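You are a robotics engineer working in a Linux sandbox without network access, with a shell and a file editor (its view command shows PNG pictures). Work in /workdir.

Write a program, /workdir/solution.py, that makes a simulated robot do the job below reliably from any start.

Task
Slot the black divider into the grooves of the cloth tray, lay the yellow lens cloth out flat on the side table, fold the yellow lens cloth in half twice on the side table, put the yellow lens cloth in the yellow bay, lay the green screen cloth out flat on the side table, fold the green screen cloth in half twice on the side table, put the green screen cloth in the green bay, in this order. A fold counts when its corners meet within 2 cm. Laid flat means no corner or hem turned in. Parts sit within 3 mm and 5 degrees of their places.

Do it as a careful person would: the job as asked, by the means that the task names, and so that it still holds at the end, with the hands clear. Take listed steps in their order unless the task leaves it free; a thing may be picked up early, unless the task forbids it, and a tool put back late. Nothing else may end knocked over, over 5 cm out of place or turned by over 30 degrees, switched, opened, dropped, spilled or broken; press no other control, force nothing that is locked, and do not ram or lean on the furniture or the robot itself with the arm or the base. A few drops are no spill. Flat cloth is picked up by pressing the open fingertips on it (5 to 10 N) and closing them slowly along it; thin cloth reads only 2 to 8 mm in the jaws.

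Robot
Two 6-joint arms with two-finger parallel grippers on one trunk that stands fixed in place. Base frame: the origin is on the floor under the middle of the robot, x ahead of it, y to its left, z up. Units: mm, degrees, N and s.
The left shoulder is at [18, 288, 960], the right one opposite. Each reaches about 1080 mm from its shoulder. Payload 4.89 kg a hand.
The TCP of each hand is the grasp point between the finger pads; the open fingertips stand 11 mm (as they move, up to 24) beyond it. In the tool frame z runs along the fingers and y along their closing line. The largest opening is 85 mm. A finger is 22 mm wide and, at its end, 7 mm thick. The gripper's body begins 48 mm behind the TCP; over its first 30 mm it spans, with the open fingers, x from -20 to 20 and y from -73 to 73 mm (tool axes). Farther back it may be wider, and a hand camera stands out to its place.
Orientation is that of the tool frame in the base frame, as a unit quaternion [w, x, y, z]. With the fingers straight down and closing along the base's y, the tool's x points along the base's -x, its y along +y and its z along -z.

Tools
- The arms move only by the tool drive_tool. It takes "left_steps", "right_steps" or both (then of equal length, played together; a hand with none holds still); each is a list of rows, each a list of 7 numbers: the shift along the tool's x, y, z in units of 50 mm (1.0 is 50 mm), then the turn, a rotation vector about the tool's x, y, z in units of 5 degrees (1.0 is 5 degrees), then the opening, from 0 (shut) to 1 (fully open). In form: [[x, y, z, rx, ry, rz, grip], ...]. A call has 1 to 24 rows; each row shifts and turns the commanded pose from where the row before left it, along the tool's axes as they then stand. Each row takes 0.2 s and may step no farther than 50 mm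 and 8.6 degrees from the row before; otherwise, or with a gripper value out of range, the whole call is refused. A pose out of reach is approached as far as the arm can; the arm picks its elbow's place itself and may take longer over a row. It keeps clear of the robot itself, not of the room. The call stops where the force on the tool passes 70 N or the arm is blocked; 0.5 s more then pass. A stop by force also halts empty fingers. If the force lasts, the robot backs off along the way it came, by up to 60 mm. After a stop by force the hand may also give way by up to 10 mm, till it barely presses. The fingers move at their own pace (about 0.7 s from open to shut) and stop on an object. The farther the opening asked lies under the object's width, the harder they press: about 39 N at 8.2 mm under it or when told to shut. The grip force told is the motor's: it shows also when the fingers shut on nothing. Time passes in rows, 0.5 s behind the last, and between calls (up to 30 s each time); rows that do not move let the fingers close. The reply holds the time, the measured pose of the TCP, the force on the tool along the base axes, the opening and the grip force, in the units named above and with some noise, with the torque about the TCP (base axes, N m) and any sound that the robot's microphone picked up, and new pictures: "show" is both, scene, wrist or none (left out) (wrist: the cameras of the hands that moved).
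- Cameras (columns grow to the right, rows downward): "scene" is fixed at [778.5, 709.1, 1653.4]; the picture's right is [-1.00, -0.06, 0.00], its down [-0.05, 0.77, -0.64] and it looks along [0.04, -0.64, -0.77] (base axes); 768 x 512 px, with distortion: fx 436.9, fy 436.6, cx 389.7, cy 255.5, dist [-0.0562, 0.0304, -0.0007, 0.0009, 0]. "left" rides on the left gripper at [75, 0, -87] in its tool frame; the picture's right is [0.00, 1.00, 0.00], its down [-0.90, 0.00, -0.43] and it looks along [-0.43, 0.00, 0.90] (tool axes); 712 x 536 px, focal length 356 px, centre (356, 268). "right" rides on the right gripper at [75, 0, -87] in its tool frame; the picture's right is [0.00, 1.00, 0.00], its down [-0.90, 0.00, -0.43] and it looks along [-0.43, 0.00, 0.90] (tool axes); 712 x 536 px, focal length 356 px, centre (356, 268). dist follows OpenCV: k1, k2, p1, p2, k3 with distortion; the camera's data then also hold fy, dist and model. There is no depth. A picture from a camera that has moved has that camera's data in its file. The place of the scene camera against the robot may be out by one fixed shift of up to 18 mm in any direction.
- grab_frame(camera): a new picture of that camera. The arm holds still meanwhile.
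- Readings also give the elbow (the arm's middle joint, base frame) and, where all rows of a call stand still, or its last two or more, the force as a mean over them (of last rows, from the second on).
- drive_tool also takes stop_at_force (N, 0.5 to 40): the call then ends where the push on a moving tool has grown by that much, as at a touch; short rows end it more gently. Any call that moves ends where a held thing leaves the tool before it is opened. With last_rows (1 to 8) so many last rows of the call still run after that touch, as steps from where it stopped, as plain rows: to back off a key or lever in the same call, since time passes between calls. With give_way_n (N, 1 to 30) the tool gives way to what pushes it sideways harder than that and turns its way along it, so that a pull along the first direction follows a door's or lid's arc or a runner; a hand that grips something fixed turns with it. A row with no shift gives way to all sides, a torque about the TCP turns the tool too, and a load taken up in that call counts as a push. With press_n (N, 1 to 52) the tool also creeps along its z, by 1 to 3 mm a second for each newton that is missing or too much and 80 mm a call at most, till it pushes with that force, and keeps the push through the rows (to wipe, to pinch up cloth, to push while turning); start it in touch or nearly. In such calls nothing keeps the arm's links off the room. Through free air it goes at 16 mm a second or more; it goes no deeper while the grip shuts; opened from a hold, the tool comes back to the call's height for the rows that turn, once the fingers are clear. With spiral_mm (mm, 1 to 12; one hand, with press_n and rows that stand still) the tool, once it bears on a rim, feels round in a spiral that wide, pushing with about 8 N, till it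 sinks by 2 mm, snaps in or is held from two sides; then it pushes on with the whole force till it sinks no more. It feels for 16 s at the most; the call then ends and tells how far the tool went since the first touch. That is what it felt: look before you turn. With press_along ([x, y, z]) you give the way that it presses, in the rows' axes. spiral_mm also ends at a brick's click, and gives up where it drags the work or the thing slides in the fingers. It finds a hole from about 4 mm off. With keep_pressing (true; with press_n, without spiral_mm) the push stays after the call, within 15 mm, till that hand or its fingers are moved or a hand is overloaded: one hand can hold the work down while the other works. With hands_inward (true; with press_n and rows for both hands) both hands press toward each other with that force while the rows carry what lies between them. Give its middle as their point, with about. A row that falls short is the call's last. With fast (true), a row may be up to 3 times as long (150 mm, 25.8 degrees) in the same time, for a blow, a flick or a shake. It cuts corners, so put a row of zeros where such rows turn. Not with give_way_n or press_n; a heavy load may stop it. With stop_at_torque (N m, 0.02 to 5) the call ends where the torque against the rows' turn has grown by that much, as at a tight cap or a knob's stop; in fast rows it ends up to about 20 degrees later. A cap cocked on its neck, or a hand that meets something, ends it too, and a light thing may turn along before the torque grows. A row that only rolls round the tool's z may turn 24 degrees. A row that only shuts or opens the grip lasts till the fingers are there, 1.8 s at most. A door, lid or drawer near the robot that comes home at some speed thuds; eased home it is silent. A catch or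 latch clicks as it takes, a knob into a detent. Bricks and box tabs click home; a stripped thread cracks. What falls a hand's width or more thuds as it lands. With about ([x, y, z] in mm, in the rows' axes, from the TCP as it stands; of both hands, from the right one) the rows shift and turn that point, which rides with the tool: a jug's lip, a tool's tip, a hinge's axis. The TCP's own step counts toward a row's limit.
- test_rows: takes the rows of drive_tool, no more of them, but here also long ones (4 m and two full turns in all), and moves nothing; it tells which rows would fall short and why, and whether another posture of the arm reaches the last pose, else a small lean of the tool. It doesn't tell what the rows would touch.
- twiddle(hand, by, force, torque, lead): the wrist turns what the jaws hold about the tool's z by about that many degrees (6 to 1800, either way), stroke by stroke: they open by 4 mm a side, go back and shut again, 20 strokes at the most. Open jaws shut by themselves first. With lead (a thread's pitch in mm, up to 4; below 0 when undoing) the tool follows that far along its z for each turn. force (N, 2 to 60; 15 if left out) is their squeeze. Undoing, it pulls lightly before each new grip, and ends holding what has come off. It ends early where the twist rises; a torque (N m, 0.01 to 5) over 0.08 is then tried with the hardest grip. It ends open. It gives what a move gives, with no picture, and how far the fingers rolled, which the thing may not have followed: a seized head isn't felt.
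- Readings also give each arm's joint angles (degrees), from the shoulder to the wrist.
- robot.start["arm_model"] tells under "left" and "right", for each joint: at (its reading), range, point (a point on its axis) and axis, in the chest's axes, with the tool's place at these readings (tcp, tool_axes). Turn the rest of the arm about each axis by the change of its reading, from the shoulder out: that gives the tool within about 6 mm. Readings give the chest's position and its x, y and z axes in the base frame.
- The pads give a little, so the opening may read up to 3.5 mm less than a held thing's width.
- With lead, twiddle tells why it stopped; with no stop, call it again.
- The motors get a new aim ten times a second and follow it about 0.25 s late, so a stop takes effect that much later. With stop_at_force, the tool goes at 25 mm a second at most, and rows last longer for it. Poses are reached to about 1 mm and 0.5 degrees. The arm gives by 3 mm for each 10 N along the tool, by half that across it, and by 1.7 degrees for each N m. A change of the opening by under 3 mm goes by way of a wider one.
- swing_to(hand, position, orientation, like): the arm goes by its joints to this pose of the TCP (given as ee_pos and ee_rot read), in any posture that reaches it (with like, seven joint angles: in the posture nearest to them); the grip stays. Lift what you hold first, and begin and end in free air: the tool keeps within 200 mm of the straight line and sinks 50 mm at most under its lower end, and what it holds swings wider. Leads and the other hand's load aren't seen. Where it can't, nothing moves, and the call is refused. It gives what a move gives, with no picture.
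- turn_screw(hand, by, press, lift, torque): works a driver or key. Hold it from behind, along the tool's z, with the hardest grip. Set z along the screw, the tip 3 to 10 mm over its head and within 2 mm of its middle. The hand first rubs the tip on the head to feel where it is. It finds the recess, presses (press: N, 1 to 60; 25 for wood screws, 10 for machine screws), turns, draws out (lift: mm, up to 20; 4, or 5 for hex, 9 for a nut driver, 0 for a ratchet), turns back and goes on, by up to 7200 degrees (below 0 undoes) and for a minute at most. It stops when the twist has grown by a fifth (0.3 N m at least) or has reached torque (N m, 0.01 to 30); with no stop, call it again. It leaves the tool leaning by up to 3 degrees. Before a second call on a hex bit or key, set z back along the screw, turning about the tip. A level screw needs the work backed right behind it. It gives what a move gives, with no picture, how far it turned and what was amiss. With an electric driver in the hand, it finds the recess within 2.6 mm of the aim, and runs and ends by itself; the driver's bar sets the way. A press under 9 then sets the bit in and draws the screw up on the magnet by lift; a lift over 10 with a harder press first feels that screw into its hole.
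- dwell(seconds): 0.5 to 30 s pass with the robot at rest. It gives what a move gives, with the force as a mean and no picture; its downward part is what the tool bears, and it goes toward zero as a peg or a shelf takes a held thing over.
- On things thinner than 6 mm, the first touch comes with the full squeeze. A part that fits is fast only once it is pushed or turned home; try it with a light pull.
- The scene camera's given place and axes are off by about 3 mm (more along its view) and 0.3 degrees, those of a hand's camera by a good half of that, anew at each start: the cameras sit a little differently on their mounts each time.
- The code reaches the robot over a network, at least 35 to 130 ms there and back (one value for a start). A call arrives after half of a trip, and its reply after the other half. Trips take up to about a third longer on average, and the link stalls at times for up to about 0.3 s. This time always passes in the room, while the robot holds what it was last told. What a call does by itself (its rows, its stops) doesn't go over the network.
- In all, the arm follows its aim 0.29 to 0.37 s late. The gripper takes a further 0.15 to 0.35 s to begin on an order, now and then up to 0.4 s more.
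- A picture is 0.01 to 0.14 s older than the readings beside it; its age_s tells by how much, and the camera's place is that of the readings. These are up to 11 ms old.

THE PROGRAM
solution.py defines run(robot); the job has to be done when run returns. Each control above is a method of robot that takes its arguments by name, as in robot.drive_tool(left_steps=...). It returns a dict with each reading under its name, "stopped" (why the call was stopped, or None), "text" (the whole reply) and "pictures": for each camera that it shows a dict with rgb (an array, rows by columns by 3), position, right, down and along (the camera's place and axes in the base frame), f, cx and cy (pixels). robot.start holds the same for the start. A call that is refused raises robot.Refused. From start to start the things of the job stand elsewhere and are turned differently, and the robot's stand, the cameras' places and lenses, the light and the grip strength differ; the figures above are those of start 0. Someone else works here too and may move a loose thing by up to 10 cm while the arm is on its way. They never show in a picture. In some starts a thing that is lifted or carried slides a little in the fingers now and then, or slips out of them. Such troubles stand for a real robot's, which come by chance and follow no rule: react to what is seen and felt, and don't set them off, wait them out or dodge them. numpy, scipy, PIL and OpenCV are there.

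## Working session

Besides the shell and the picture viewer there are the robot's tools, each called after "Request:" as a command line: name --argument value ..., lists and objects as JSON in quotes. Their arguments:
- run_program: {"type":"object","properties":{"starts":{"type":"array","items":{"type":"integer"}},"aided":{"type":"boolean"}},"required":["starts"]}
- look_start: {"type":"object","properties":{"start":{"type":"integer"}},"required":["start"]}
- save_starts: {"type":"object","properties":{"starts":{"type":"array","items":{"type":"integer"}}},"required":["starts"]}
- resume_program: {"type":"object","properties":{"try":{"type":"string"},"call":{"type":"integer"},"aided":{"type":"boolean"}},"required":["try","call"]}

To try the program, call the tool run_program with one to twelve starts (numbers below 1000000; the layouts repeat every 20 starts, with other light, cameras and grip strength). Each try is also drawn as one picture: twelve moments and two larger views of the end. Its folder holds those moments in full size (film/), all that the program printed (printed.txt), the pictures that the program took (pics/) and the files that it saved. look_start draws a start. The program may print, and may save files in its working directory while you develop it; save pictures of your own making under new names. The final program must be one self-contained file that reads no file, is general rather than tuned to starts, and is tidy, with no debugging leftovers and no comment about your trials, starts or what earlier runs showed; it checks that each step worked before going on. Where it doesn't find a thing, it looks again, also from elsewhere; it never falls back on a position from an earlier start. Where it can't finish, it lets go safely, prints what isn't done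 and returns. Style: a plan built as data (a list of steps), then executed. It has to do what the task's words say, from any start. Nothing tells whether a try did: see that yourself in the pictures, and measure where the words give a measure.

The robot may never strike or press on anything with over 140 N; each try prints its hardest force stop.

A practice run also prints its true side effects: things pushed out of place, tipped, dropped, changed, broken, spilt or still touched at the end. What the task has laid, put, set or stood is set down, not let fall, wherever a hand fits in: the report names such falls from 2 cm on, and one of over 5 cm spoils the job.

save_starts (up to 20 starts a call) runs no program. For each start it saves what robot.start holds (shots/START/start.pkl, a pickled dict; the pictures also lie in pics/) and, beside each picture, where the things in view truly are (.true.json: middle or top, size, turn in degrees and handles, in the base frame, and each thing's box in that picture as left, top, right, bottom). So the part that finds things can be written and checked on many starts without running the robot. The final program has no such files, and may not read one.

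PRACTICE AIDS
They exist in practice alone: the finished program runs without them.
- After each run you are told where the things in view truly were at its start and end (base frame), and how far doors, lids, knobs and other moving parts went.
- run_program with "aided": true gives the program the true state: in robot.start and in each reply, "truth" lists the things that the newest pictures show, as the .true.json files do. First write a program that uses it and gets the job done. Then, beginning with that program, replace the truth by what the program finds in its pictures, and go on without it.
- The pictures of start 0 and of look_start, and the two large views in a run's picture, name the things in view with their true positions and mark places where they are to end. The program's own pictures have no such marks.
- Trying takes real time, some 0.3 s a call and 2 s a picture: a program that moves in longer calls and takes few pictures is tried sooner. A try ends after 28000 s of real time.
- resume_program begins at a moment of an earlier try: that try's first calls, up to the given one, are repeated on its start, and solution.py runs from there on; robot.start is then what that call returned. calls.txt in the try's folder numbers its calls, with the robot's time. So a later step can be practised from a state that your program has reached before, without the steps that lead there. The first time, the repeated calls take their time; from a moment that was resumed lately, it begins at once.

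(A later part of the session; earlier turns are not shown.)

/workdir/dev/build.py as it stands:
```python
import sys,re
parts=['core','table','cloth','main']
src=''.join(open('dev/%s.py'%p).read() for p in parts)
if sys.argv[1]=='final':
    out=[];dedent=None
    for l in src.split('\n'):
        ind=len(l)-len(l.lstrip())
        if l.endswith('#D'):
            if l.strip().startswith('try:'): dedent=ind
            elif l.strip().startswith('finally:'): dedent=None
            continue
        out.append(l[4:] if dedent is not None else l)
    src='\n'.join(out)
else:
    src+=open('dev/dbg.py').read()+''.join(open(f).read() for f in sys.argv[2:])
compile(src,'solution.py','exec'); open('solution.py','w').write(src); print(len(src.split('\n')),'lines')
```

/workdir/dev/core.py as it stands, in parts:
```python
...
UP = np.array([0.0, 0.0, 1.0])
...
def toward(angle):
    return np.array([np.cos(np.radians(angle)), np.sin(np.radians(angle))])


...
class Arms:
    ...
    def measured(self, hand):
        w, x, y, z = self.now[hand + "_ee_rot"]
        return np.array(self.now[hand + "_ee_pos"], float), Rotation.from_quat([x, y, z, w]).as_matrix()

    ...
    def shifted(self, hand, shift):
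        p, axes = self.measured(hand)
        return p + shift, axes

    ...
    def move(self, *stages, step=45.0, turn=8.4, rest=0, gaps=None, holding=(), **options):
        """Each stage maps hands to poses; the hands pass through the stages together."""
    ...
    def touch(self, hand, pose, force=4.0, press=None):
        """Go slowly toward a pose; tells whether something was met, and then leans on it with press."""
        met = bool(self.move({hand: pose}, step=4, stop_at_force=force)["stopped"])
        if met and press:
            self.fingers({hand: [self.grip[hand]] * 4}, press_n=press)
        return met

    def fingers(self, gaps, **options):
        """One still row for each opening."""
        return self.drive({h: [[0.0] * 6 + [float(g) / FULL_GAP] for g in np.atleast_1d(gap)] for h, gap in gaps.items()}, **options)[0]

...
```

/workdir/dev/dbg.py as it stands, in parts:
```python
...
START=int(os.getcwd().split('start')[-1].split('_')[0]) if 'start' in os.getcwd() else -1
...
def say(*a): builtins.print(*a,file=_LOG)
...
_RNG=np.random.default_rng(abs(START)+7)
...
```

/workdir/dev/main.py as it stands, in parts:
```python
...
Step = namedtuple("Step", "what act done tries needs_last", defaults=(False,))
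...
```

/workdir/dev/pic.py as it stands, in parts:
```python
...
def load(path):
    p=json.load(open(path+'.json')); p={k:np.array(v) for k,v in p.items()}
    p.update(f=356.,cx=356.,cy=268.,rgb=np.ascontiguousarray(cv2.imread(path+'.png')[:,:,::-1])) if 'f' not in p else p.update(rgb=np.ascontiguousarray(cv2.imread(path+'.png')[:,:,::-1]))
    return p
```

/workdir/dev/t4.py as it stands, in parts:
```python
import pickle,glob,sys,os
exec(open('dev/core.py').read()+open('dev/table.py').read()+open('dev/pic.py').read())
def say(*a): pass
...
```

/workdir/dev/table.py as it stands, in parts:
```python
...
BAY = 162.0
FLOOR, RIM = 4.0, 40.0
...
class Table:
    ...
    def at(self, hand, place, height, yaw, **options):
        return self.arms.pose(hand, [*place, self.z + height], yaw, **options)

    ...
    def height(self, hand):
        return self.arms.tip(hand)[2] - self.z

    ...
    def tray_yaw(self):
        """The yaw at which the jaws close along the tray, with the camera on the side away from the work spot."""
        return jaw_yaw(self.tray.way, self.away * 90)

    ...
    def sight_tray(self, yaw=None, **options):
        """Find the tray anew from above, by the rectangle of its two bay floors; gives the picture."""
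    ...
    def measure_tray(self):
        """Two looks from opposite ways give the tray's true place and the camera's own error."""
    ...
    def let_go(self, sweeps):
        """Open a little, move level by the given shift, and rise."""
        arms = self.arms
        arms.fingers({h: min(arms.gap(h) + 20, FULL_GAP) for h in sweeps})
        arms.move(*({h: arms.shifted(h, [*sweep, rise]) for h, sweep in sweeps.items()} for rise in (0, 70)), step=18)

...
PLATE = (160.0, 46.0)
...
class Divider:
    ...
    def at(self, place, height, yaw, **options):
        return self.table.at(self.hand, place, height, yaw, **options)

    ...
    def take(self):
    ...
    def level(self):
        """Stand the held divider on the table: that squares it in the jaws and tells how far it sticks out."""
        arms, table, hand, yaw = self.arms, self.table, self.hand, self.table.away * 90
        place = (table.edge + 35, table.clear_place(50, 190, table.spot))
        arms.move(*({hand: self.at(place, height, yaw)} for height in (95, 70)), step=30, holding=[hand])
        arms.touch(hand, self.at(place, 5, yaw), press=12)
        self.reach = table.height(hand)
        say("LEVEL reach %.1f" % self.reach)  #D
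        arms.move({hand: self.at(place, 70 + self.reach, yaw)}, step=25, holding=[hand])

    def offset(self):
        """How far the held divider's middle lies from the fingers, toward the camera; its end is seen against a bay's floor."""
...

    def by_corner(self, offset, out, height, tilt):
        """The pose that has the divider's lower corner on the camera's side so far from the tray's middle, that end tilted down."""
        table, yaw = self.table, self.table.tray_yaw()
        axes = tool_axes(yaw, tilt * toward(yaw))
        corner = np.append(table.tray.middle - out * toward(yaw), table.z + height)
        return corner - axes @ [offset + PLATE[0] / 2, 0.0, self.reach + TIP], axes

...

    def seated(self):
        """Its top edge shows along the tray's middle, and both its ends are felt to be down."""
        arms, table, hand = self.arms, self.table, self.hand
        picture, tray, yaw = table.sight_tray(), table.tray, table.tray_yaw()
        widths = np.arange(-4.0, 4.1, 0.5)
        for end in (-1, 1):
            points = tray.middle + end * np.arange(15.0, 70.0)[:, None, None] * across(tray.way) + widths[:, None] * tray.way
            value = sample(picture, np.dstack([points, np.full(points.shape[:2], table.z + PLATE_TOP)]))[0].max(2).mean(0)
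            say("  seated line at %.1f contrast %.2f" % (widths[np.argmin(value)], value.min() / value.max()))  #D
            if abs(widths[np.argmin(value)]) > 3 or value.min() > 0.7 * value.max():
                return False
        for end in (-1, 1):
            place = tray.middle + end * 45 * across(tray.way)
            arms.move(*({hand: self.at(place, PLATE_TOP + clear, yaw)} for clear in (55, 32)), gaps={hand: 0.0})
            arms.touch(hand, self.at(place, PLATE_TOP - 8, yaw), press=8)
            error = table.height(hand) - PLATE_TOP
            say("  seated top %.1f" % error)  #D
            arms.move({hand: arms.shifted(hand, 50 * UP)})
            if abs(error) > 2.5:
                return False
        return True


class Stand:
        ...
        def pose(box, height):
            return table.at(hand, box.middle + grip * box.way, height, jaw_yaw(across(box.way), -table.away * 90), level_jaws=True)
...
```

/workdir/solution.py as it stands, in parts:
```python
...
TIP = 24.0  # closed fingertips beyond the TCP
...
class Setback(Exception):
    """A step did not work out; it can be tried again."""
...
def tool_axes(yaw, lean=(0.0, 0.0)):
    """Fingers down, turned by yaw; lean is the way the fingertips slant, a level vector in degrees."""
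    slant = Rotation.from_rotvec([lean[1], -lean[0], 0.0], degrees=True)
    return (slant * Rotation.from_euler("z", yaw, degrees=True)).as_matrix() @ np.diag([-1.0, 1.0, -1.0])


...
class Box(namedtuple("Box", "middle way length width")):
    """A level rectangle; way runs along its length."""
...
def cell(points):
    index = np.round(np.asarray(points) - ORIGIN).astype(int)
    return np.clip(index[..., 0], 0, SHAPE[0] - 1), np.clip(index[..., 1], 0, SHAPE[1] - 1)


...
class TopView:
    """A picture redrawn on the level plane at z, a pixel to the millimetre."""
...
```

Request:
run_program --starts '[708,715]'

```text
start 708: the program ran to its end; ended at 71 s after 39 calls; force stops 0; side effects: none; picture: runs/024_start708/film.png
truly, at the start (base frame, mm): black divider middle [708.0, -196.0, 767.0], turned -113.0 degrees; yellow lens cloth middle [875.0, 17.0, 759.0]; side table top [860.0, -35.0, 740.0], turned 0.0 degrees; yellow bay top [734.0, -455.0, 744.0], turned -90.0 degrees; green screen cloth middle [827.0, -300.0, 757.0]; green bay top [905.0, -455.0, 744.0], turned -90.0 degrees; cloth tray middle [820.0, -455.0, 760.0], turned -90.0 degrees; divider stand middle [708.0, -195.0, 747.0], turned -113.0 degrees
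truly, at the end (base frame, mm): black divider middle [708.0, -196.0, 767.0], turned -113.0 degrees; yellow lens cloth middle [875.0, 17.0, 759.0]; side table top [860.0, -35.0, 740.0], turned 0.0 degrees; yellow bay top [734.0, -455.0, 744.0], turned -90.0 degrees; green screen cloth middle [827.0, -300.0, 757.0]; green bay top [905.0, -455.0, 744.0], turned -90.0 degrees; cloth tray middle [820.0, -455.0, 760.0], turned -90.0 degrees; divider stand middle [708.0, -195.0, 747.0], turned -113.0 degrees; microfibre cloth middle [861.0, 271.0, 743.0]
All steps are done and checked.

start 715: the program ran to its end; ended at 68 s after 39 calls; force stops 0; side effects: none; picture: runs/024_start715/film.png
truly, at the start (base frame, mm): black divider middle [736.0, -168.0, 767.0], turned -88.0 degrees; yellow lens cloth middle [875.0, 17.0, 759.0]; side table top [860.0, -35.0, 740.0], turned 0.0 degrees; yellow bay top [734.0, -455.0, 744.0], turned -90.0 degrees; green screen cloth middle [827.0, -300.0, 757.0]; green bay top [905.0, -455.0, 744.0], turned -90.0 degrees; cloth tray middle [820.0, -455.0, 760.0], turned -90.0 degrees; divider stand middle [736.0, -167.0, 747.0], turned -88.0 degrees
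truly, at the end (base frame, mm): black divider middle [736.0, -168.0, 767.0], turned -88.0 degrees; yellow lens cloth middle [875.0, 17.0, 759.0]; side table top [860.0, -35.0, 740.0], turned 0.0 degrees; yellow bay top [734.0, -455.0, 744.0], turned -90.0 degrees; green screen cloth middle [827.0, -300.0, 757.0]; green bay top [905.0, -455.0, 744.0], turned -90.0 degrees; cloth tray middle [820.0, -455.0, 760.0], turned -90.0 degrees; microfibre cloth middle [861.0, 271.0, 743.0]; divider stand middle [736.0, -167.0, 747.0], turned -88.0 degrees
All steps are done and checked.
```

```bash
cd /workdir; paste <(grep ERR runs/024_start708/log.txt | awk '{printf "%-58s\n",$0}') <(grep ERR runs/024_start715/log.txt)
```

```text
ERR hover [-1.4 -1.1 -0.7] [-0.08  0.16  0.13]            	ERR hover [ 0.4  0.6 -0.1] [0.32 0.08 0.  ]
ERR dip [0.3 0.1 0.2] [-0.16  0.09  0.05]                 	ERR dip [-0.5  0.6 -0.6] [-0.08  0.    0.  ]
ERR flush [-0.4  0.5  0.2] [ 0.32 -0.23 -0.28]            	ERR flush [ 0.   0.1 -0.2] [-0.08  0.    0.  ]
ERR level [ 1.3  0.7 -0.5] [-0.08 -0.08  0.21]            	ERR level [ 0.6 -0.1  1.7] [ 0.08  0.08 -0.16]
ERR down [-0.7  0.3  0.2] [-0.08 -0.08 -0.28]             	ERR down [ 0.3 -0.1 -0.7] [0.08 0.08 0.  ]
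ERR down [-0.4  0.4  0.2] [-0.16  0.    0.21]             	ERR down [-0.9  0.4 -0.6] [0.08 0.08 0.  ]
ERR hover [ 0.1  1.2 -0.5] [-0.16  0.09 -0.27]            	ERR hover [ 0.1  1.4 -0.1] [-0.08  0.    0.16]
ERR   still [ 0.2  1.2 -0.5] [-0.25  0.01 -0.28]          	ERR   still [-0.   1.6  0.1] [-0.08  0.    0.16]
ERR again [-0.5  0.8  0.8] [-0.25  0.    0.21]            	ERR again [-0.3 -0.4  0.3] [-0.08  0.    0.16]
ERR dip [ 0.8 -0.7  1.7] [0.32 0.24 0.22]                 	ERR dip [ 0.3 -0.6  0.1] [-0.08  0.    0.16]
ERR   still [ 0.7 -0.7  1.7] [0.32 0.24 0.22]             	ERR   still [ 0.2 -0.6  0.1] [-0.08  0.    0.16]
ERR flush [-0.6 -0.9 -0.1] [ 0.08 -0.32 -0.12]            	ERR flush [ 0.  -0.3 -0.3] [-0.08  0.01 -0.32]
ERR level [-1.2 -0.1 -1.1] [ 0.24 -0.08 -0.11]            	ERR level [ 0.4 -0.3 -0. ] [ 0.24 -0.08  0.08]
ERR   still [-1.3 -0.1 -1.1] [ 0.24 -0.08 -0.11]          	ERR   still [ 0.3 -0.4 -0.4] [ 0.32 -0.    0.08]
ERR down [ 2.2 -0.1 -0. ] [-0.24 -0.08 -0.11]             	ERR down [0.  0.5 0.5] [ 0.32 -0.    0.08]
ERR down [-1.5 -0.3 -0. ] [0.   0.16 0.37]                	ERR down [-0.1  0.4 -0.2] [-0.24 -0.08  0.  ]
ERR hover [ 0.1 -0.5  4.9] [-0.25 -0.15 -0.12]            	ERR hover [-0.   0.5 -0. ] [0.32 0.08 0.09]
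ERR again [ 0.4  1.2 -0.6] [ 0.24  0.01 -0.11]            	ERR again [-0.9  0.3 -0.1] [-0.16 -0.08  0.16]
ERR dip [-0.7 -0.1  0.1] [ 0.32 -0.07 -0.12]              	ERR dip [-0.9  0.4 -0.9] [-0.16 -0.08  0.16]
ERR flush [ 0.1 -0.4  0.1] [-0.16 -0.23 -0.12]            	ERR flush [ 0.7  0.5 -0.3] [ 0.32  0.1  -0.4 ]
ERR level [ 0.2  0.9 -0.8] [-0.08  0.24  0.21]            	ERR level [-0.1 -0.5  0.3] [-0.32  0.16  0.  ]
ERR down [ 0.7 -1.2  1.4] [-0.08  0.24  0.21]             	ERR down [-0.5 -0.6 -1. ] [-0.08 -0.24  0.  ]
ERR down [-0.6 -0.2 -1.1] [-0.   -0.16  0.21]             	ERR down [-0.1  0.5  0.1] [ 0.49 -0.    0.  ]
```

```bash
cd /workdir; python - <<'E'
s=open('dev/table.py').read()
s=s.replace('''        arms.touch(hand, self.at(place, 5, yaw), press=12)
''','''        arms.touch(hand, self.at(place, 5, yaw), force=10, press=12)
''')
s=s.replace('''    def by_corner(self, offset, out, height, tilt):''','''    def by_corner(self, offset, out, height, tilt, aside=0.0):''')
s=s.replace('''np.append(table.tray.middle - out * toward(yaw), table.z + height)''','''np.append(table.tray.middle - out * toward(yaw) + aside * table.tray.way, table.z + height)''')
open('dev/table.py','w').write(s)
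E
cat > dev/x18.py <<'E'
LIMIT=200
def dplan(job,table):
    div=job[1].act.__self__
    def test():
        arms,hand=table.arms,'right'; table.measure_tray(); div.take(); n=START
        F=lambda:arms.now['right_force']
        while time.time()-_T0<330:
            n+=1; v='GLR'[n%3]; sign=1 if n%2 else -1
            table.sight_tray(holding=[hand]); pose=partial(div.by_corner,div.offset()); e=_RNG.uniform(-1,1); out=[]
            depth=lambda:table.height(hand)-div.reach
            dev=lambda p:(arms.measured(hand)[0]-p[0])[:2]@table.tray.way
            if v=='G':
                arms.move({hand:pose(77,RIM+30,4.5,e)},{hand:pose(77,RIM+8,4.5,e)},step=30); arms.move({hand:pose(77,RIM+2,4.5,e)},step=3)
                p=pose(77,RIM-9,4.5,e); arms.move({hand:p},step=1.2,give_way_n=1); d=dev(p); out+=['A %.1f %.1f'%(d,depth()),F()]; e+=d
                arms.move({hand:pose(82.5,RIM-9,4.5,e)},step=2); out+=[F()]
                p=pose(82,RIM-12,0,e); arms.move({hand:p},step=1.2,turn=0.4,give_way_n=1); d=dev(p); e+=d; out+=['B %.1f %.1f'%(d,depth()),F()]
            elif v=='L':
                arms.move({hand:pose(79.7,RIM+30,0,e)},{hand:pose(79.7,RIM+8,0,e)},step=30); arms.move({hand:pose(79.7,RIM+2,0,e)},step=3)
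                p=pose(79.7,RIM-12,0,e); arms.move({hand:p},step=1.2,give_way_n=1); d=dev(p); out+=['A %.1f %.1f'%(d,depth()),F()]; e+=d
            else:
                arms.move({hand:pose(77,RIM+30,4.5,e)},{hand:pose(77,RIM+8,4.5,e)},step=30)
                for k in (0,1.2,-1.2,2.4,-2.4):
                    arms.move({hand:pose(77,RIM+2,4.5,e+k)},step=3)
                    r=arms.move({hand:pose(77,RIM-9,4.5,e+k)},step=1.2,stop_at_force=2.5); out+=['A%.0f %.1f'%(k,depth()),F()]
                    if not r['stopped']: break
                e+=k
                for k in (0,1,-1,2,-2):
                    arms.move({hand:pose(82.5,RIM-9,4.5,e+k)},step=2,turn=1.5)
                    r=arms.move({hand:pose(82,RIM-10,0,e+k)},step=1.2,turn=0.4,stop_at_force=2.5); out+=['B%.0f %.1f'%(k,depth()),F()]
                    if not r['stopped']: break
            arms.touch(hand,arms.shifted(hand,(FLOOR-3-depth())*UP),force=5); out+=['first %.1f'%depth()]
            arms.fingers({hand:[0.0]*5},press_n=8); ok=depth()<FLOOR+4
            say('TRY',v,'OK' if ok else 'BAD','%.1f'%depth(),*out)
            arms.move({hand:arms.shifted(hand,65*UP)},step=20,holding=[hand])
            if not ok: div.level()
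    return [job[0],Step('t',test,lambda:True,1)]
E
python dev/build.py dev dev/x18.py
```

```text
1499 lines
```

Request:
run_program --starts '[720,730,717,708,702,712]'

```text
start 720: the program ran to its end; ended at 216 s after 99 calls; force stops 0; side effects: none; picture: runs/025_start720/film.png
truly, at the start (base frame, mm): black divider middle [698.0, -177.0, 767.0], turned -90.0 degrees; yellow lens cloth middle [875.0, 17.0, 759.0]; side table top [860.0, -35.0, 740.0], turned 0.0 degrees; yellow bay top [734.0, -455.0, 744.0], turned -90.0 degrees; green screen cloth middle [827.0, -300.0, 757.0]; green bay top [905.0, -455.0, 744.0], turned -90.0 degrees; divider stand middle [698.0, -176.0, 747.0], turned -90.0 degrees; cloth tray middle [820.0, -455.0, 760.0], turned -90.0 degrees
truly, at the end (base frame, mm): black divider middle [740.0, -145.0, 763.0], turned -90.0 degrees; yellow lens cloth middle [875.0, 17.0, 759.0]; side table top [860.0, -35.0, 740.0], turned 0.0 degrees; yellow bay top [731.0, -475.0, 744.0], turned -90.0 degrees; green screen cloth middle [827.0, -300.0, 757.0]; green bay top [902.0, -477.0, 744.0], turned -90.0 degrees; cloth tray middle [817.0, -476.0, 760.0], turned -90.0 degrees; divider stand middle [698.0, -176.0, 747.0], turned -90.0 degrees; microfibre cloth middle [861.0, 271.0, 743.0]
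All steps are done and checked.

start 730: the program ran to its end; ended at 230 s after 105 calls; force stops 0; side effects: none; picture: runs/025_start730/film.png
truly, at the start (base frame, mm): black divider middle [709.0, -214.0, 767.0], turned -89.0 degrees; yellow lens cloth middle [875.0, 17.0, 759.0]; side table top [860.0, -35.0, 740.0], turned 0.0 degrees; yellow bay top [734.0, -455.0, 744.0], turned -90.0 degrees; green screen cloth middle [827.0, -300.0, 757.0]; green bay top [905.0, -455.0, 744.0], turned -90.0 degrees
truly, at the end (base frame, mm): black divider middle [736.0, -142.0, 763.0], turned -90.0 degrees; yellow lens cloth middle [875.0, 17.0, 759.0]; side table top [860.0, -35.0, 740.0], turned 0.0 degrees; yellow bay top [730.0, -473.0, 744.0], turned -90.0 degrees; green screen cloth middle [827.0, -300.0, 757.0]; green bay top [901.0, -472.0, 744.0], turned -90.0 degrees; divider stand middle [709.0, -213.0, 747.0], turned -89.0 degrees; cloth tray middle [816.0, -473.0, 760.0], turned -90.0 degrees; microfibre cloth middle [861.0, 271.0, 743.0]
All steps are done and checked.

start 717: the program ran to its end; ended at 231 s after 101 calls; force stops 0; side effects: none; picture: runs/025_start717/film.png
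truly, at the start (base frame, mm): black divider middle [648.0, -209.0, 767.0], turned -90.0 degrees; yellow lens cloth middle [875.0, 17.0, 759.0]; side table top [860.0, -35.0, 740.0], turned 0.0 degrees; yellow bay top [734.0, -455.0, 744.0], turned -90.0 degrees; green screen cloth middle [827.0, -300.0, 757.0]; green bay top [905.0, -455.0, 744.0], turned -90.0 degrees; divider stand middle [647.0, -208.0, 747.0], turned -90.0 degrees; cloth tray middle [820.0, -455.0, 760.0], turned -90.0 degrees
truly, at the end (base frame, mm): black divider middle [739.0, -141.0, 763.0], turned -91.0 degrees; yellow lens cloth middle [875.0, 17.0, 759.0]; side table top [860.0, -35.0, 740.0], turned 0.0 degrees; yellow bay top [730.0, -470.0, 744.0], turned -91.0 degrees; green screen cloth middle [827.0, -300.0, 757.0]; green bay top [901.0, -472.0, 744.0], turned -91.0 degrees; divider stand middle [645.0, -208.0, 747.0], turned -90.0 degrees; cloth tray middle [816.0, -471.0, 760.0], turned -91.0 degrees; microfibre cloth middle [861.0, 271.0, 743.0]
All steps are done and checked.

start 708: the program ran to its end; ended at 218 s after 104 calls; force stops 0; side effects: none; picture: runs/025_start708/film.png
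truly, at the start (base frame, mm): black divider middle [708.0, -196.0, 767.0], turned -113.0 degrees; yellow lens cloth middle [875.0, 17.0, 759.0]; side table top [860.0, -35.0, 740.0], turned 0.0 degrees; yellow bay top [734.0, -455.0, 744.0], turned -90.0 degrees; green screen cloth middle [827.0, -300.0, 757.0]; green bay top [905.0, -455.0, 744.0], turned -90.0 degrees; cloth tray middle [820.0, -455.0, 760.0], turned -90.0 degrees; divider stand middle [708.0, -195.0, 747.0], turned -113.0 degrees
truly, at the end (base frame, mm): black divider middle [741.0, -137.0, 777.0], turned -90.0 degrees; yellow lens cloth middle [875.0, 17.0, 759.0]; side table top [860.0, -35.0, 740.0], turned 0.0 degrees; yellow bay top [733.0, -474.0, 744.0], turned -90.0 degrees; green screen cloth middle [827.0, -300.0, 757.0]; green bay top [904.0, -475.0, 744.0], turned -90.0 degrees; cloth tray middle [819.0, -475.0, 760.0], turned -90.0 degrees; divider stand middle [711.0, -196.0, 747.0], turned -113.0 degrees; microfibre cloth middle [861.0, 271.0, 743.0]
All steps are done and checked.

start 702: the program ran to its end; ended at 48 s after 18 calls; force stops 0; side effects: none; picture: runs/025_start702/film.png
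truly, at the start (base frame, mm): black divider middle [659.0, -268.0, 767.0], turned -87.0 degrees; yellow lens cloth middle [875.0, 17.0, 759.0]; side table top [860.0, -35.0, 740.0], turned 0.0 degrees; yellow bay top [734.0, -455.0, 744.0], turned -90.0 degrees; green screen cloth middle [827.0, -300.0, 757.0]; green bay top [905.0, -455.0, 744.0], turned -90.0 degrees; cloth tray middle [820.0, -455.0, 760.0], turned -90.0 degrees; divider stand middle [659.0, -267.0, 747.0], turned -87.0 degrees
truly, at the end (base frame, mm): black divider middle [659.0, -268.0, 767.0], turned -87.0 degrees; yellow lens cloth middle [875.0, 17.0, 759.0]; side table top [860.0, -35.0, 740.0], turned 0.0 degrees; yellow bay top [734.0, -455.0, 744.0], turned -90.0 degrees; green screen cloth middle [827.0, -300.0, 757.0]; green bay top [905.0, -455.0, 744.0], turned -90.0 degrees; divider stand middle [659.0, -267.0, 747.0], turned -87.0 degrees; cloth tray middle [820.0, -455.0, 760.0], turned -90.0 degrees; microfibre cloth middle [861.0, 271.0, 743.0]
All steps are done and checked.

start 712: the program ran to its end; ended at 234 s after 106 calls; force stops 0; side effects: none; picture: runs/025_start712/film.png
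truly, at the start (base frame, mm): black divider middle [698.0, -210.0, 767.0], turned -109.0 degrees; yellow lens cloth middle [875.0, 17.0, 759.0]; side table top [860.0, -35.0, 740.0], turned 0.0 degrees; yellow bay top [734.0, -455.0, 744.0], turned -90.0 degrees; green screen cloth middle [827.0, -300.0, 757.0]; green bay top [905.0, -455.0, 744.0], turned -90.0 degrees; divider stand middle [699.0, -209.0, 747.0], turned -109.0 degrees; cloth tray middle [820.0, -455.0, 760.0], turned -90.0 degrees
truly, at the end (base frame, mm): black divider middle [738.0, -137.0, 777.0], turned -90.0 degrees; yellow lens cloth middle [875.0, 17.0, 759.0]; side table top [860.0, -35.0, 740.0], turned 0.0 degrees; yellow bay top [734.0, -467.0, 744.0], turned -90.0 degrees; green screen cloth middle [827.0, -300.0, 757.0]; green bay top [905.0, -468.0, 744.0], turned -90.0 degrees; divider stand middle [699.0, -209.0, 747.0], turned -109.0 degrees; cloth tray middle [819.0, -468.0, 760.0], turned -90.0 degrees; microfibre cloth middle [861.0, 271.0, 743.0]
All steps are done and checked.
```

```bash
cd /workdir; grep -E "^TRY|SETBACK" runs/025_*/log.txt | sed -E 's/runs.025_start//; s/.log.txt:TRY//; s/, /,/g' | sort -k2,2 -s | cut -c1-200; grep -h LEVEL runs/025_*/log.txt | tr '\n' ' '
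```

```text
708 G OK 4.1 A -0.8 36.6 [-0.3,0.4,0.2] [-2.0,3.6,1.6] B -0.6 27.7 [0.0,3.8,0.7] first 6.2
708 G OK 4.0 A -0.2 36.9 [0.0,-0.8,-0.3] [-0.2,3.3,1.7] B -0.3 27.3 [0.3,0.8,-1.5] first 6.1
712 G OK 3.6 A 0.4 37.5 [0.3,0.3,-0.2] [0.1,3.5,1.3] B 0.2 28.0 [-0.6,2.6,0.3] first 3.7
712 G OK 3.6 A -0.3 36.6 [0.4,0.0,-0.4] [0.4,1.5,-0.1] B 0.4 27.8 [-0.2,2.2,0.2] first 3.7
712 G OK 3.5 A -0.2 36.8 [0.4,0.4,-0.6] [-0.9,4.1,1.7] B 0.0 26.8 [0.4,2.6,0.0] first 3.6
717 G OK 4.3 A -0.0 37.0 [0.8,0.1,0.8] [0.0,3.9,0.3] B -0.5 27.8 [1.9,4.3,1.9] first 4.3
717 G OK 4.0 A 0.8 36.6 [0.0,-0.1,-0.1] [0.6,4.1,0.9] B 0.0 28.1 [0.5,2.8,1.2] first 4.0
720 G OK 3.1 A 0.2 36.1 [0.1,0.4,-1.0] [0.0,3.3,0.1] B -0.7 27.4 [0.5,1.1,-0.8] first 3.1
720 G OK 3.1 A -0.4 37.1 [-0.8,-0.7,-0.5] [0.6,2.9,0.5] B -0.7 27.8 [-0.2,3.1,1.2] first 3.2
730 G OK 2.6 A 0.6 36.4 [0.9,0.3,-0.6] [0.7,3.7,0.3] B 0.0 27.4 [0.4,2.5,0.8] first 2.9
730 G OK 2.2 A 0.8 37.9 [0.2,-0.1,0.1] [0.2,3.9,-0.5] B -0.3 27.5 [0.5,1.0,-0.3] first 4.9
708 L OK 4.6 A 0.8 28.2 [-0.1,-0.3,-0.1] first 4.7
708 L OK 4.1 A 0.2 27.9 [1.1,-0.8,0.4] first 4.4
708 L OK 3.9 A -0.1 28.2 [0.0,-0.4,0.1] first 4.5
712 L OK 3.6 A -0.5 27.4 [0.5,0.4,-0.5] first 3.7
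712 L OK 3.8 A 0.8 27.2 [-0.6,0.7,-0.6] first 3.9
717 L BAD 22.4 A 1.1 28.8 [2.7,0.6,1.0] first 22.6
717 L OK 3.9 A 0.7 27.8 [0.0,1.0,0.0] first 3.9
717 L OK 4.1 A 0.8 27.3 [0.0,0.4,-0.3] first 4.1
720 L OK 3.0 A 0.5 28.0 [0.6,0.4,-0.3] first 3.1
720 L OK 3.0 A 0.0 27.3 [0.0,-0.1,0.1] first 3.2
720 L OK 3.1 A 0.2 27.2 [-0.8,-0.4,-0.2] first 3.2
730 L OK 2.6 A 0.8 28.8 [0.5,-0.1,0.2] first 2.6
730 L OK 2.3 A -0.0 27.8 [0.1,0.7,0.3] first 2.3
708 R OK 4.6 A0 43.9 [-0.8,0.2,0.3] A1 38.3 [0.7,0.0,0.3] B0 28.8 [-1.3,3.1,1.1] B1 35.3 [-2.3,0.9,-1.3] B-1 33.8 [0.2,-1.0,-0.7] B2 34.8 [-2.0,0.5,1.2] B-2 34.8 [0.2,0.4,-0.1] first 9.1
708 R OK 4.2 A0 37.0 [-0.4,0.3,-0.5] B0 28.5 [0.4,0.0,-0.1] B1 37.2 [-0.4,3.4,0.5] B-1 36.2 [3.7,1.7,0.9] B2 35.2 [-0.3,-0.1,0.9] B-2 34.5 [0.3,0.0,0.2] first 6.6
712 R OK 3.8 A0 36.8 [0.6,-0.8,0.1] B0 29.1 [0.0,4.2,1.6] first 3.9
712 R OK 3.5 A0 37.0 [-0.3,0.2,-0.7] B0 32.4 [-0.7,0.6,0.5] B1 29.8 [0.7,-0.1,-0.5] first 3.6
712 R OK 3.6 A0 40.2 [0.9,0.7,-0.4] A1 37.4 [-1.5,0.2,-1.0] A-1 38.3 [-0.4,0.1,-0.6] B0 34.2 [2.0,2.2,0.3] B1 29.7 [0.6,-0.8,0.2] first 3.7
717 R OK 4.1 A0 37.5 [0.0,0.1,-0.1] B0 29.6 [0.2,3.0,-0.2] first 4.2
717 R OK 4.3 A0 36.1 [0.5,0.6,0.1] B0 31.0 [-0.2,0.2,-0.1] B1 30.0 [-0.9,-0.5,0.3] first 4.3
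717 R OK 4.1 A0 37.5 [0.8,0.1,0.4] B0 29.7 [-0.1,2.8,-0.3] first 4.2
720 R OK 3.0 A0 37.2 [-0.1,-0.3,-0.4] B0 28.3 [0.4,0.3,-0.7] first 3.0
720 R OK 3.0 A0 42.7 [0.1,0.7,0.2] A1 37.2 [-0.4,-1.1,-0.7] B0 29.2 [-0.7,3.1,0.0] first 3.1
720 R OK 3.2 A0 37.1 [1.6,-0.1,1.0] B0 34.0 [0.0,3.4,0.6] B1 30.3 [0.1,0.9,-0.4] first 3.3
730 R OK 2.7 A0 37.0 [0.7,-0.1,0.5] B0 36.1 [-0.2,2.1,-1.2] B1 33.4 [-0.8,0.4,-0.6] B-1 30.7 [-0.3,-0.8,-0.2] B2 32.6 [-0.7,0.0,-0.2] B-2 34.0 [0.8,0.6,-0.4] first 2.8
730 R OK 2.1 A0 37.9 [0.3,-0.4,-0.4] B0 31.6 [0.5,2.7,1.0] B1 30.6 [0.1,-1.0,-0.2] B-1 32.2 [1.5,0.3,-0.6] B2 35.1 [-1.2,0.6,0.9] B-2 34.6 [2.1,1.3,-1.1] first 5.5
730 R OK 2.1 A0 41.0 [0.9,-0.1,0.4] A1 37.5 [0.2,-0.3,-0.2] B0 30.3 [0.2,-0.5,0.5] first 2.1
702/log.txt:SETBACK the grip was lost
LEVEL reach 22.5 
```

```bash
cd /workdir; python - <<'E'
s=open('dev/table.py').read()
a=s.index('    def by_corner('); b=s.index('    def seated(self):')
s=s[:a]+'''    def by_corner(self, offset, out, height, tilt):
        """The pose that has the divider's lower corner on the camera's side so far from the tray's middle, that end tilted down."""
        table, yaw = self.table, self.table.tray_yaw()
        axes = tool_axes(yaw, tilt * toward(yaw))
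        corner = np.append(table.tray.middle - out * toward(yaw), table.z + height)
        return corner - axes @ [offset + PLATE[0] / 2, 0.0, self.reach + TIP], axes

    def ease_in(self, pose):
        """Let a groove's funnel steer the hand, and take the groove to be where it led."""
        arms, tray = self.arms, self.table.tray
        arms.move({self.hand: pose}, step=1.2, turn=0.4, give_way_n=1, holding=[self.hand])
        self.table.tray = tray._replace(middle=tray.middle + tray.way * ((arms.measured(self.hand)[0] - pose[0])[:2] @ tray.way))

    def insert(self):
        """One corner goes into its groove first and up to the wall; that leaves the other corner all the play there is."""
        arms, table, hand, tilt = self.arms, self.table, self.hand, 4.5
        for nudge in (0, -2, 2, 0):
            table.sight_tray(holding=[hand])
            pose = partial(self.by_corner, self.offset())
            clear, flush = BAY / 2 - 4 + nudge, BAY / 2 + 1.5 + nudge
            arms.move(*({hand: pose(clear, RIM + above, tilt)} for above in (30, 8)), step=30, holding=[hand])
            arms.move({hand: pose(clear, RIM + 2, tilt)}, step=3, holding=[hand])
            self.ease_in(pose(clear, RIM - 9, tilt))
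            arms.move({hand: pose(flush, RIM - 9, tilt)}, step=2, holding=[hand])
            self.ease_in(pose(flush - 0.5, RIM - 12, 0))
            arms.touch(hand, arms.shifted(hand, (FLOOR + self.reach - 3 - table.height(hand)) * UP), force=5)
            arms.fingers({hand: [0.0] * 6}, press_n=8)
            say("INSERT", nudge, "depth %.1f" % (table.height(hand) - self.reach))  #D
            if table.height(hand) - self.reach < FLOOR + 4:
                table.let_go({hand: np.zeros(2)})
                return
            arms.move({hand: arms.shifted(hand, 65 * UP)}, step=20, holding=[hand])
            self.level()
        raise Setback("the divider does not go into the grooves")

'''+s[b:]
open('dev/table.py','w').write(s)
E
python dev/build.py dev; cat > dev/bay.py <<'E'
import sys,glob,pickle; sys.path.insert(0,'.')
from solution import *
rows=[]
for f in sorted(sum([glob.glob(p) for p in sys.argv[2:]],[])):
    d=pickle.load(open(f,'rb')); tray=Box(*d['tray']); col=d['colour']
    a,b=(TopView(d[k],d['z']+FLOOR+4) for k in('before','after'))
    la,lb=(np.log(cv2.GaussianBlur(v.rgb.astype(np.float32),(0,0),1.5)+10) for v in(a,b))
    diff=lb-la
    c=np.array([820,-455])+(85 if col=='green' else -85)*np.array([1,0]); i,j=cell(c); sl=np.s_[i-100:i+100,j-100:j+100]
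    g=np.log(b.rgb.astype(np.float32).sum(2)+20); hp=g-cv2.GaussianBlur(g,(0,0),2); tex=np.sqrt(cv2.GaussianBlur(hp*hp,(0,0),3))
    im=np.hstack([b.rgb[sl],np.clip(128+500*diff[sl],0,255).astype(np.uint8),np.dstack([np.clip(tex[sl]*8000,0,255).astype(np.uint8)]*3)])[::-1,:,::-1].copy()
    cv2.putText(im,f[5:].replace('_start',' ')[:11],(4,14),0,.45,(0,0,255),1); rows.append(im)
while len(rows)%3: rows.append(rows[0]*0)
cv2.imwrite(sys.argv[1],np.vstack([np.hstack(rows[i:i+3]) for i in range(0,len(rows),3)]))
E
python dev/bay.py /tmp/a.png 'runs/016*/v*_bay.pkl' 'runs/018_start72[1356]/v*_bay.pkl' 'runs/018_start73*/v*_bay.pkl' 'runs/018_start729/v*_bay.pkl'; awk '/^#/ && !/STOP/ {for(i=1;i<=NF;i++) if($i ~ /^e[0-9]+$/){e=substr($i,2)+0; if(e>9 && $0 !~ /\[(1|2|3|4|8|12)\] /) print FILENAME,$0}}' runs/01[78]_*/log.txt | cut -c1-170 | head -20
```

```text
1468 lines
runs/017_start706/log.txt #342 t3059 clk 849.3 L[28] [644, -122, 767] e60 F[-0.5, 2.2, 3.2] g40.2
runs/017_start707/log.txt #36 t120 clk 86.5 L[27] [650, 318, 767] e49 F[-0.7, -0.8, 1.3] g39.8
runs/017_start707/log.txt #345 t3098 clk 922.2 L[30] [647, -137, 767] e98 F[-0.3, 0.2, 0.7] g39.7
runs/017_start708/log.txt #61 t181 clk 121.1 L[38] [620, 283, 1024] e1 F[-0.2, -0.4, 0.1] g85.3 R[38] [752, 13, 1082] e285 F[-0.6, 0.7, -0.2] g2.6
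runs/017_start708/log.txt #100 t316 clk 209.4 L[26] [646, 339, 767] e24 F[0.3, -2.5, 2.1] g39.9
runs/017_start708/log.txt #395 t3169 clk 987.5 L[30] [646, -119, 767] e93 F[0.8, -0.4, 2.0] g40.0
runs/017_start709/log.txt #46 t165 clk 100.6 L[27] [647, 320, 768] e44 F[0.1, -0.4, -1.1] g40.1
runs/017_start709/log.txt #260 t2336 clk 663.8 L[32] [737, -111, 996] e205 F[0.3, -0.8, -0.1] g1.8 R[32] [620, -397, 1026] e2 F[0.1, 0.1, 0.2] g0.2
runs/017_start709/log.txt #372 t3276 clk 961.6 L[30] [650, -125, 766] e91 F[0.1, 0.4, -0.8] g39.9
runs/017_start710/log.txt #41 t130 clk 94.7 L[26] [644, 339, 767] e25 F[-0.2, 0.6, 0.4] g39.8
runs/017_start710/log.txt #325 t3024 clk 892.9 L[29] [646, -128, 767] e79 F[0.2, 1.6, 1.1] g40.1
runs/017_start711/log.txt #334 t3174 clk 886.9 L[6] [782, 80, 842] e14 F[0.9, 0.6, -0.3] g27.5
runs/017_start711/log.txt #350 t3373 clk 939.2 L[27] [649, -116, 768] e30 F[1.7, -0.1, -0.7] g40.0
runs/017_start712/log.txt #56 t185 clk 124.8 L[26] [644, 342, 766] e23 F[-0.2, -2.5, 2.1] g40.0
runs/017_start712/log.txt #382 t3133 clk 996.8 L[29] [646, -127, 768] e80 F[0.0, 1.9, 2.3] g40.0
runs/017_start713/log.txt #370 t3176 clk 932.7 L[27] [646, -151, 766] e31 F[0.7, 2.7, 4.4] g40.2
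runs/017_start714/log.txt #70 t274 clk 180.4 L[27] [643, 317, 767] e47 F[0.8, -0.5, 0.6] g39.8
runs/017_start714/log.txt #351 t3159 clk 972.7 L[30] [644, -122, 768] e96 F[0.9, 1.6, 1.1] g40.0
runs/017_start715/log.txt #361 t3193 clk 900.2 L[27] [690, -123, 767] e51 F[-0.3, -0.4, 0.5] g40.2
runs/017_start716/log.txt #36 t143 clk 88.4 L[27] [644, 320, 768] e46 F[0.9, -0.3, -1.1] g40.1
```

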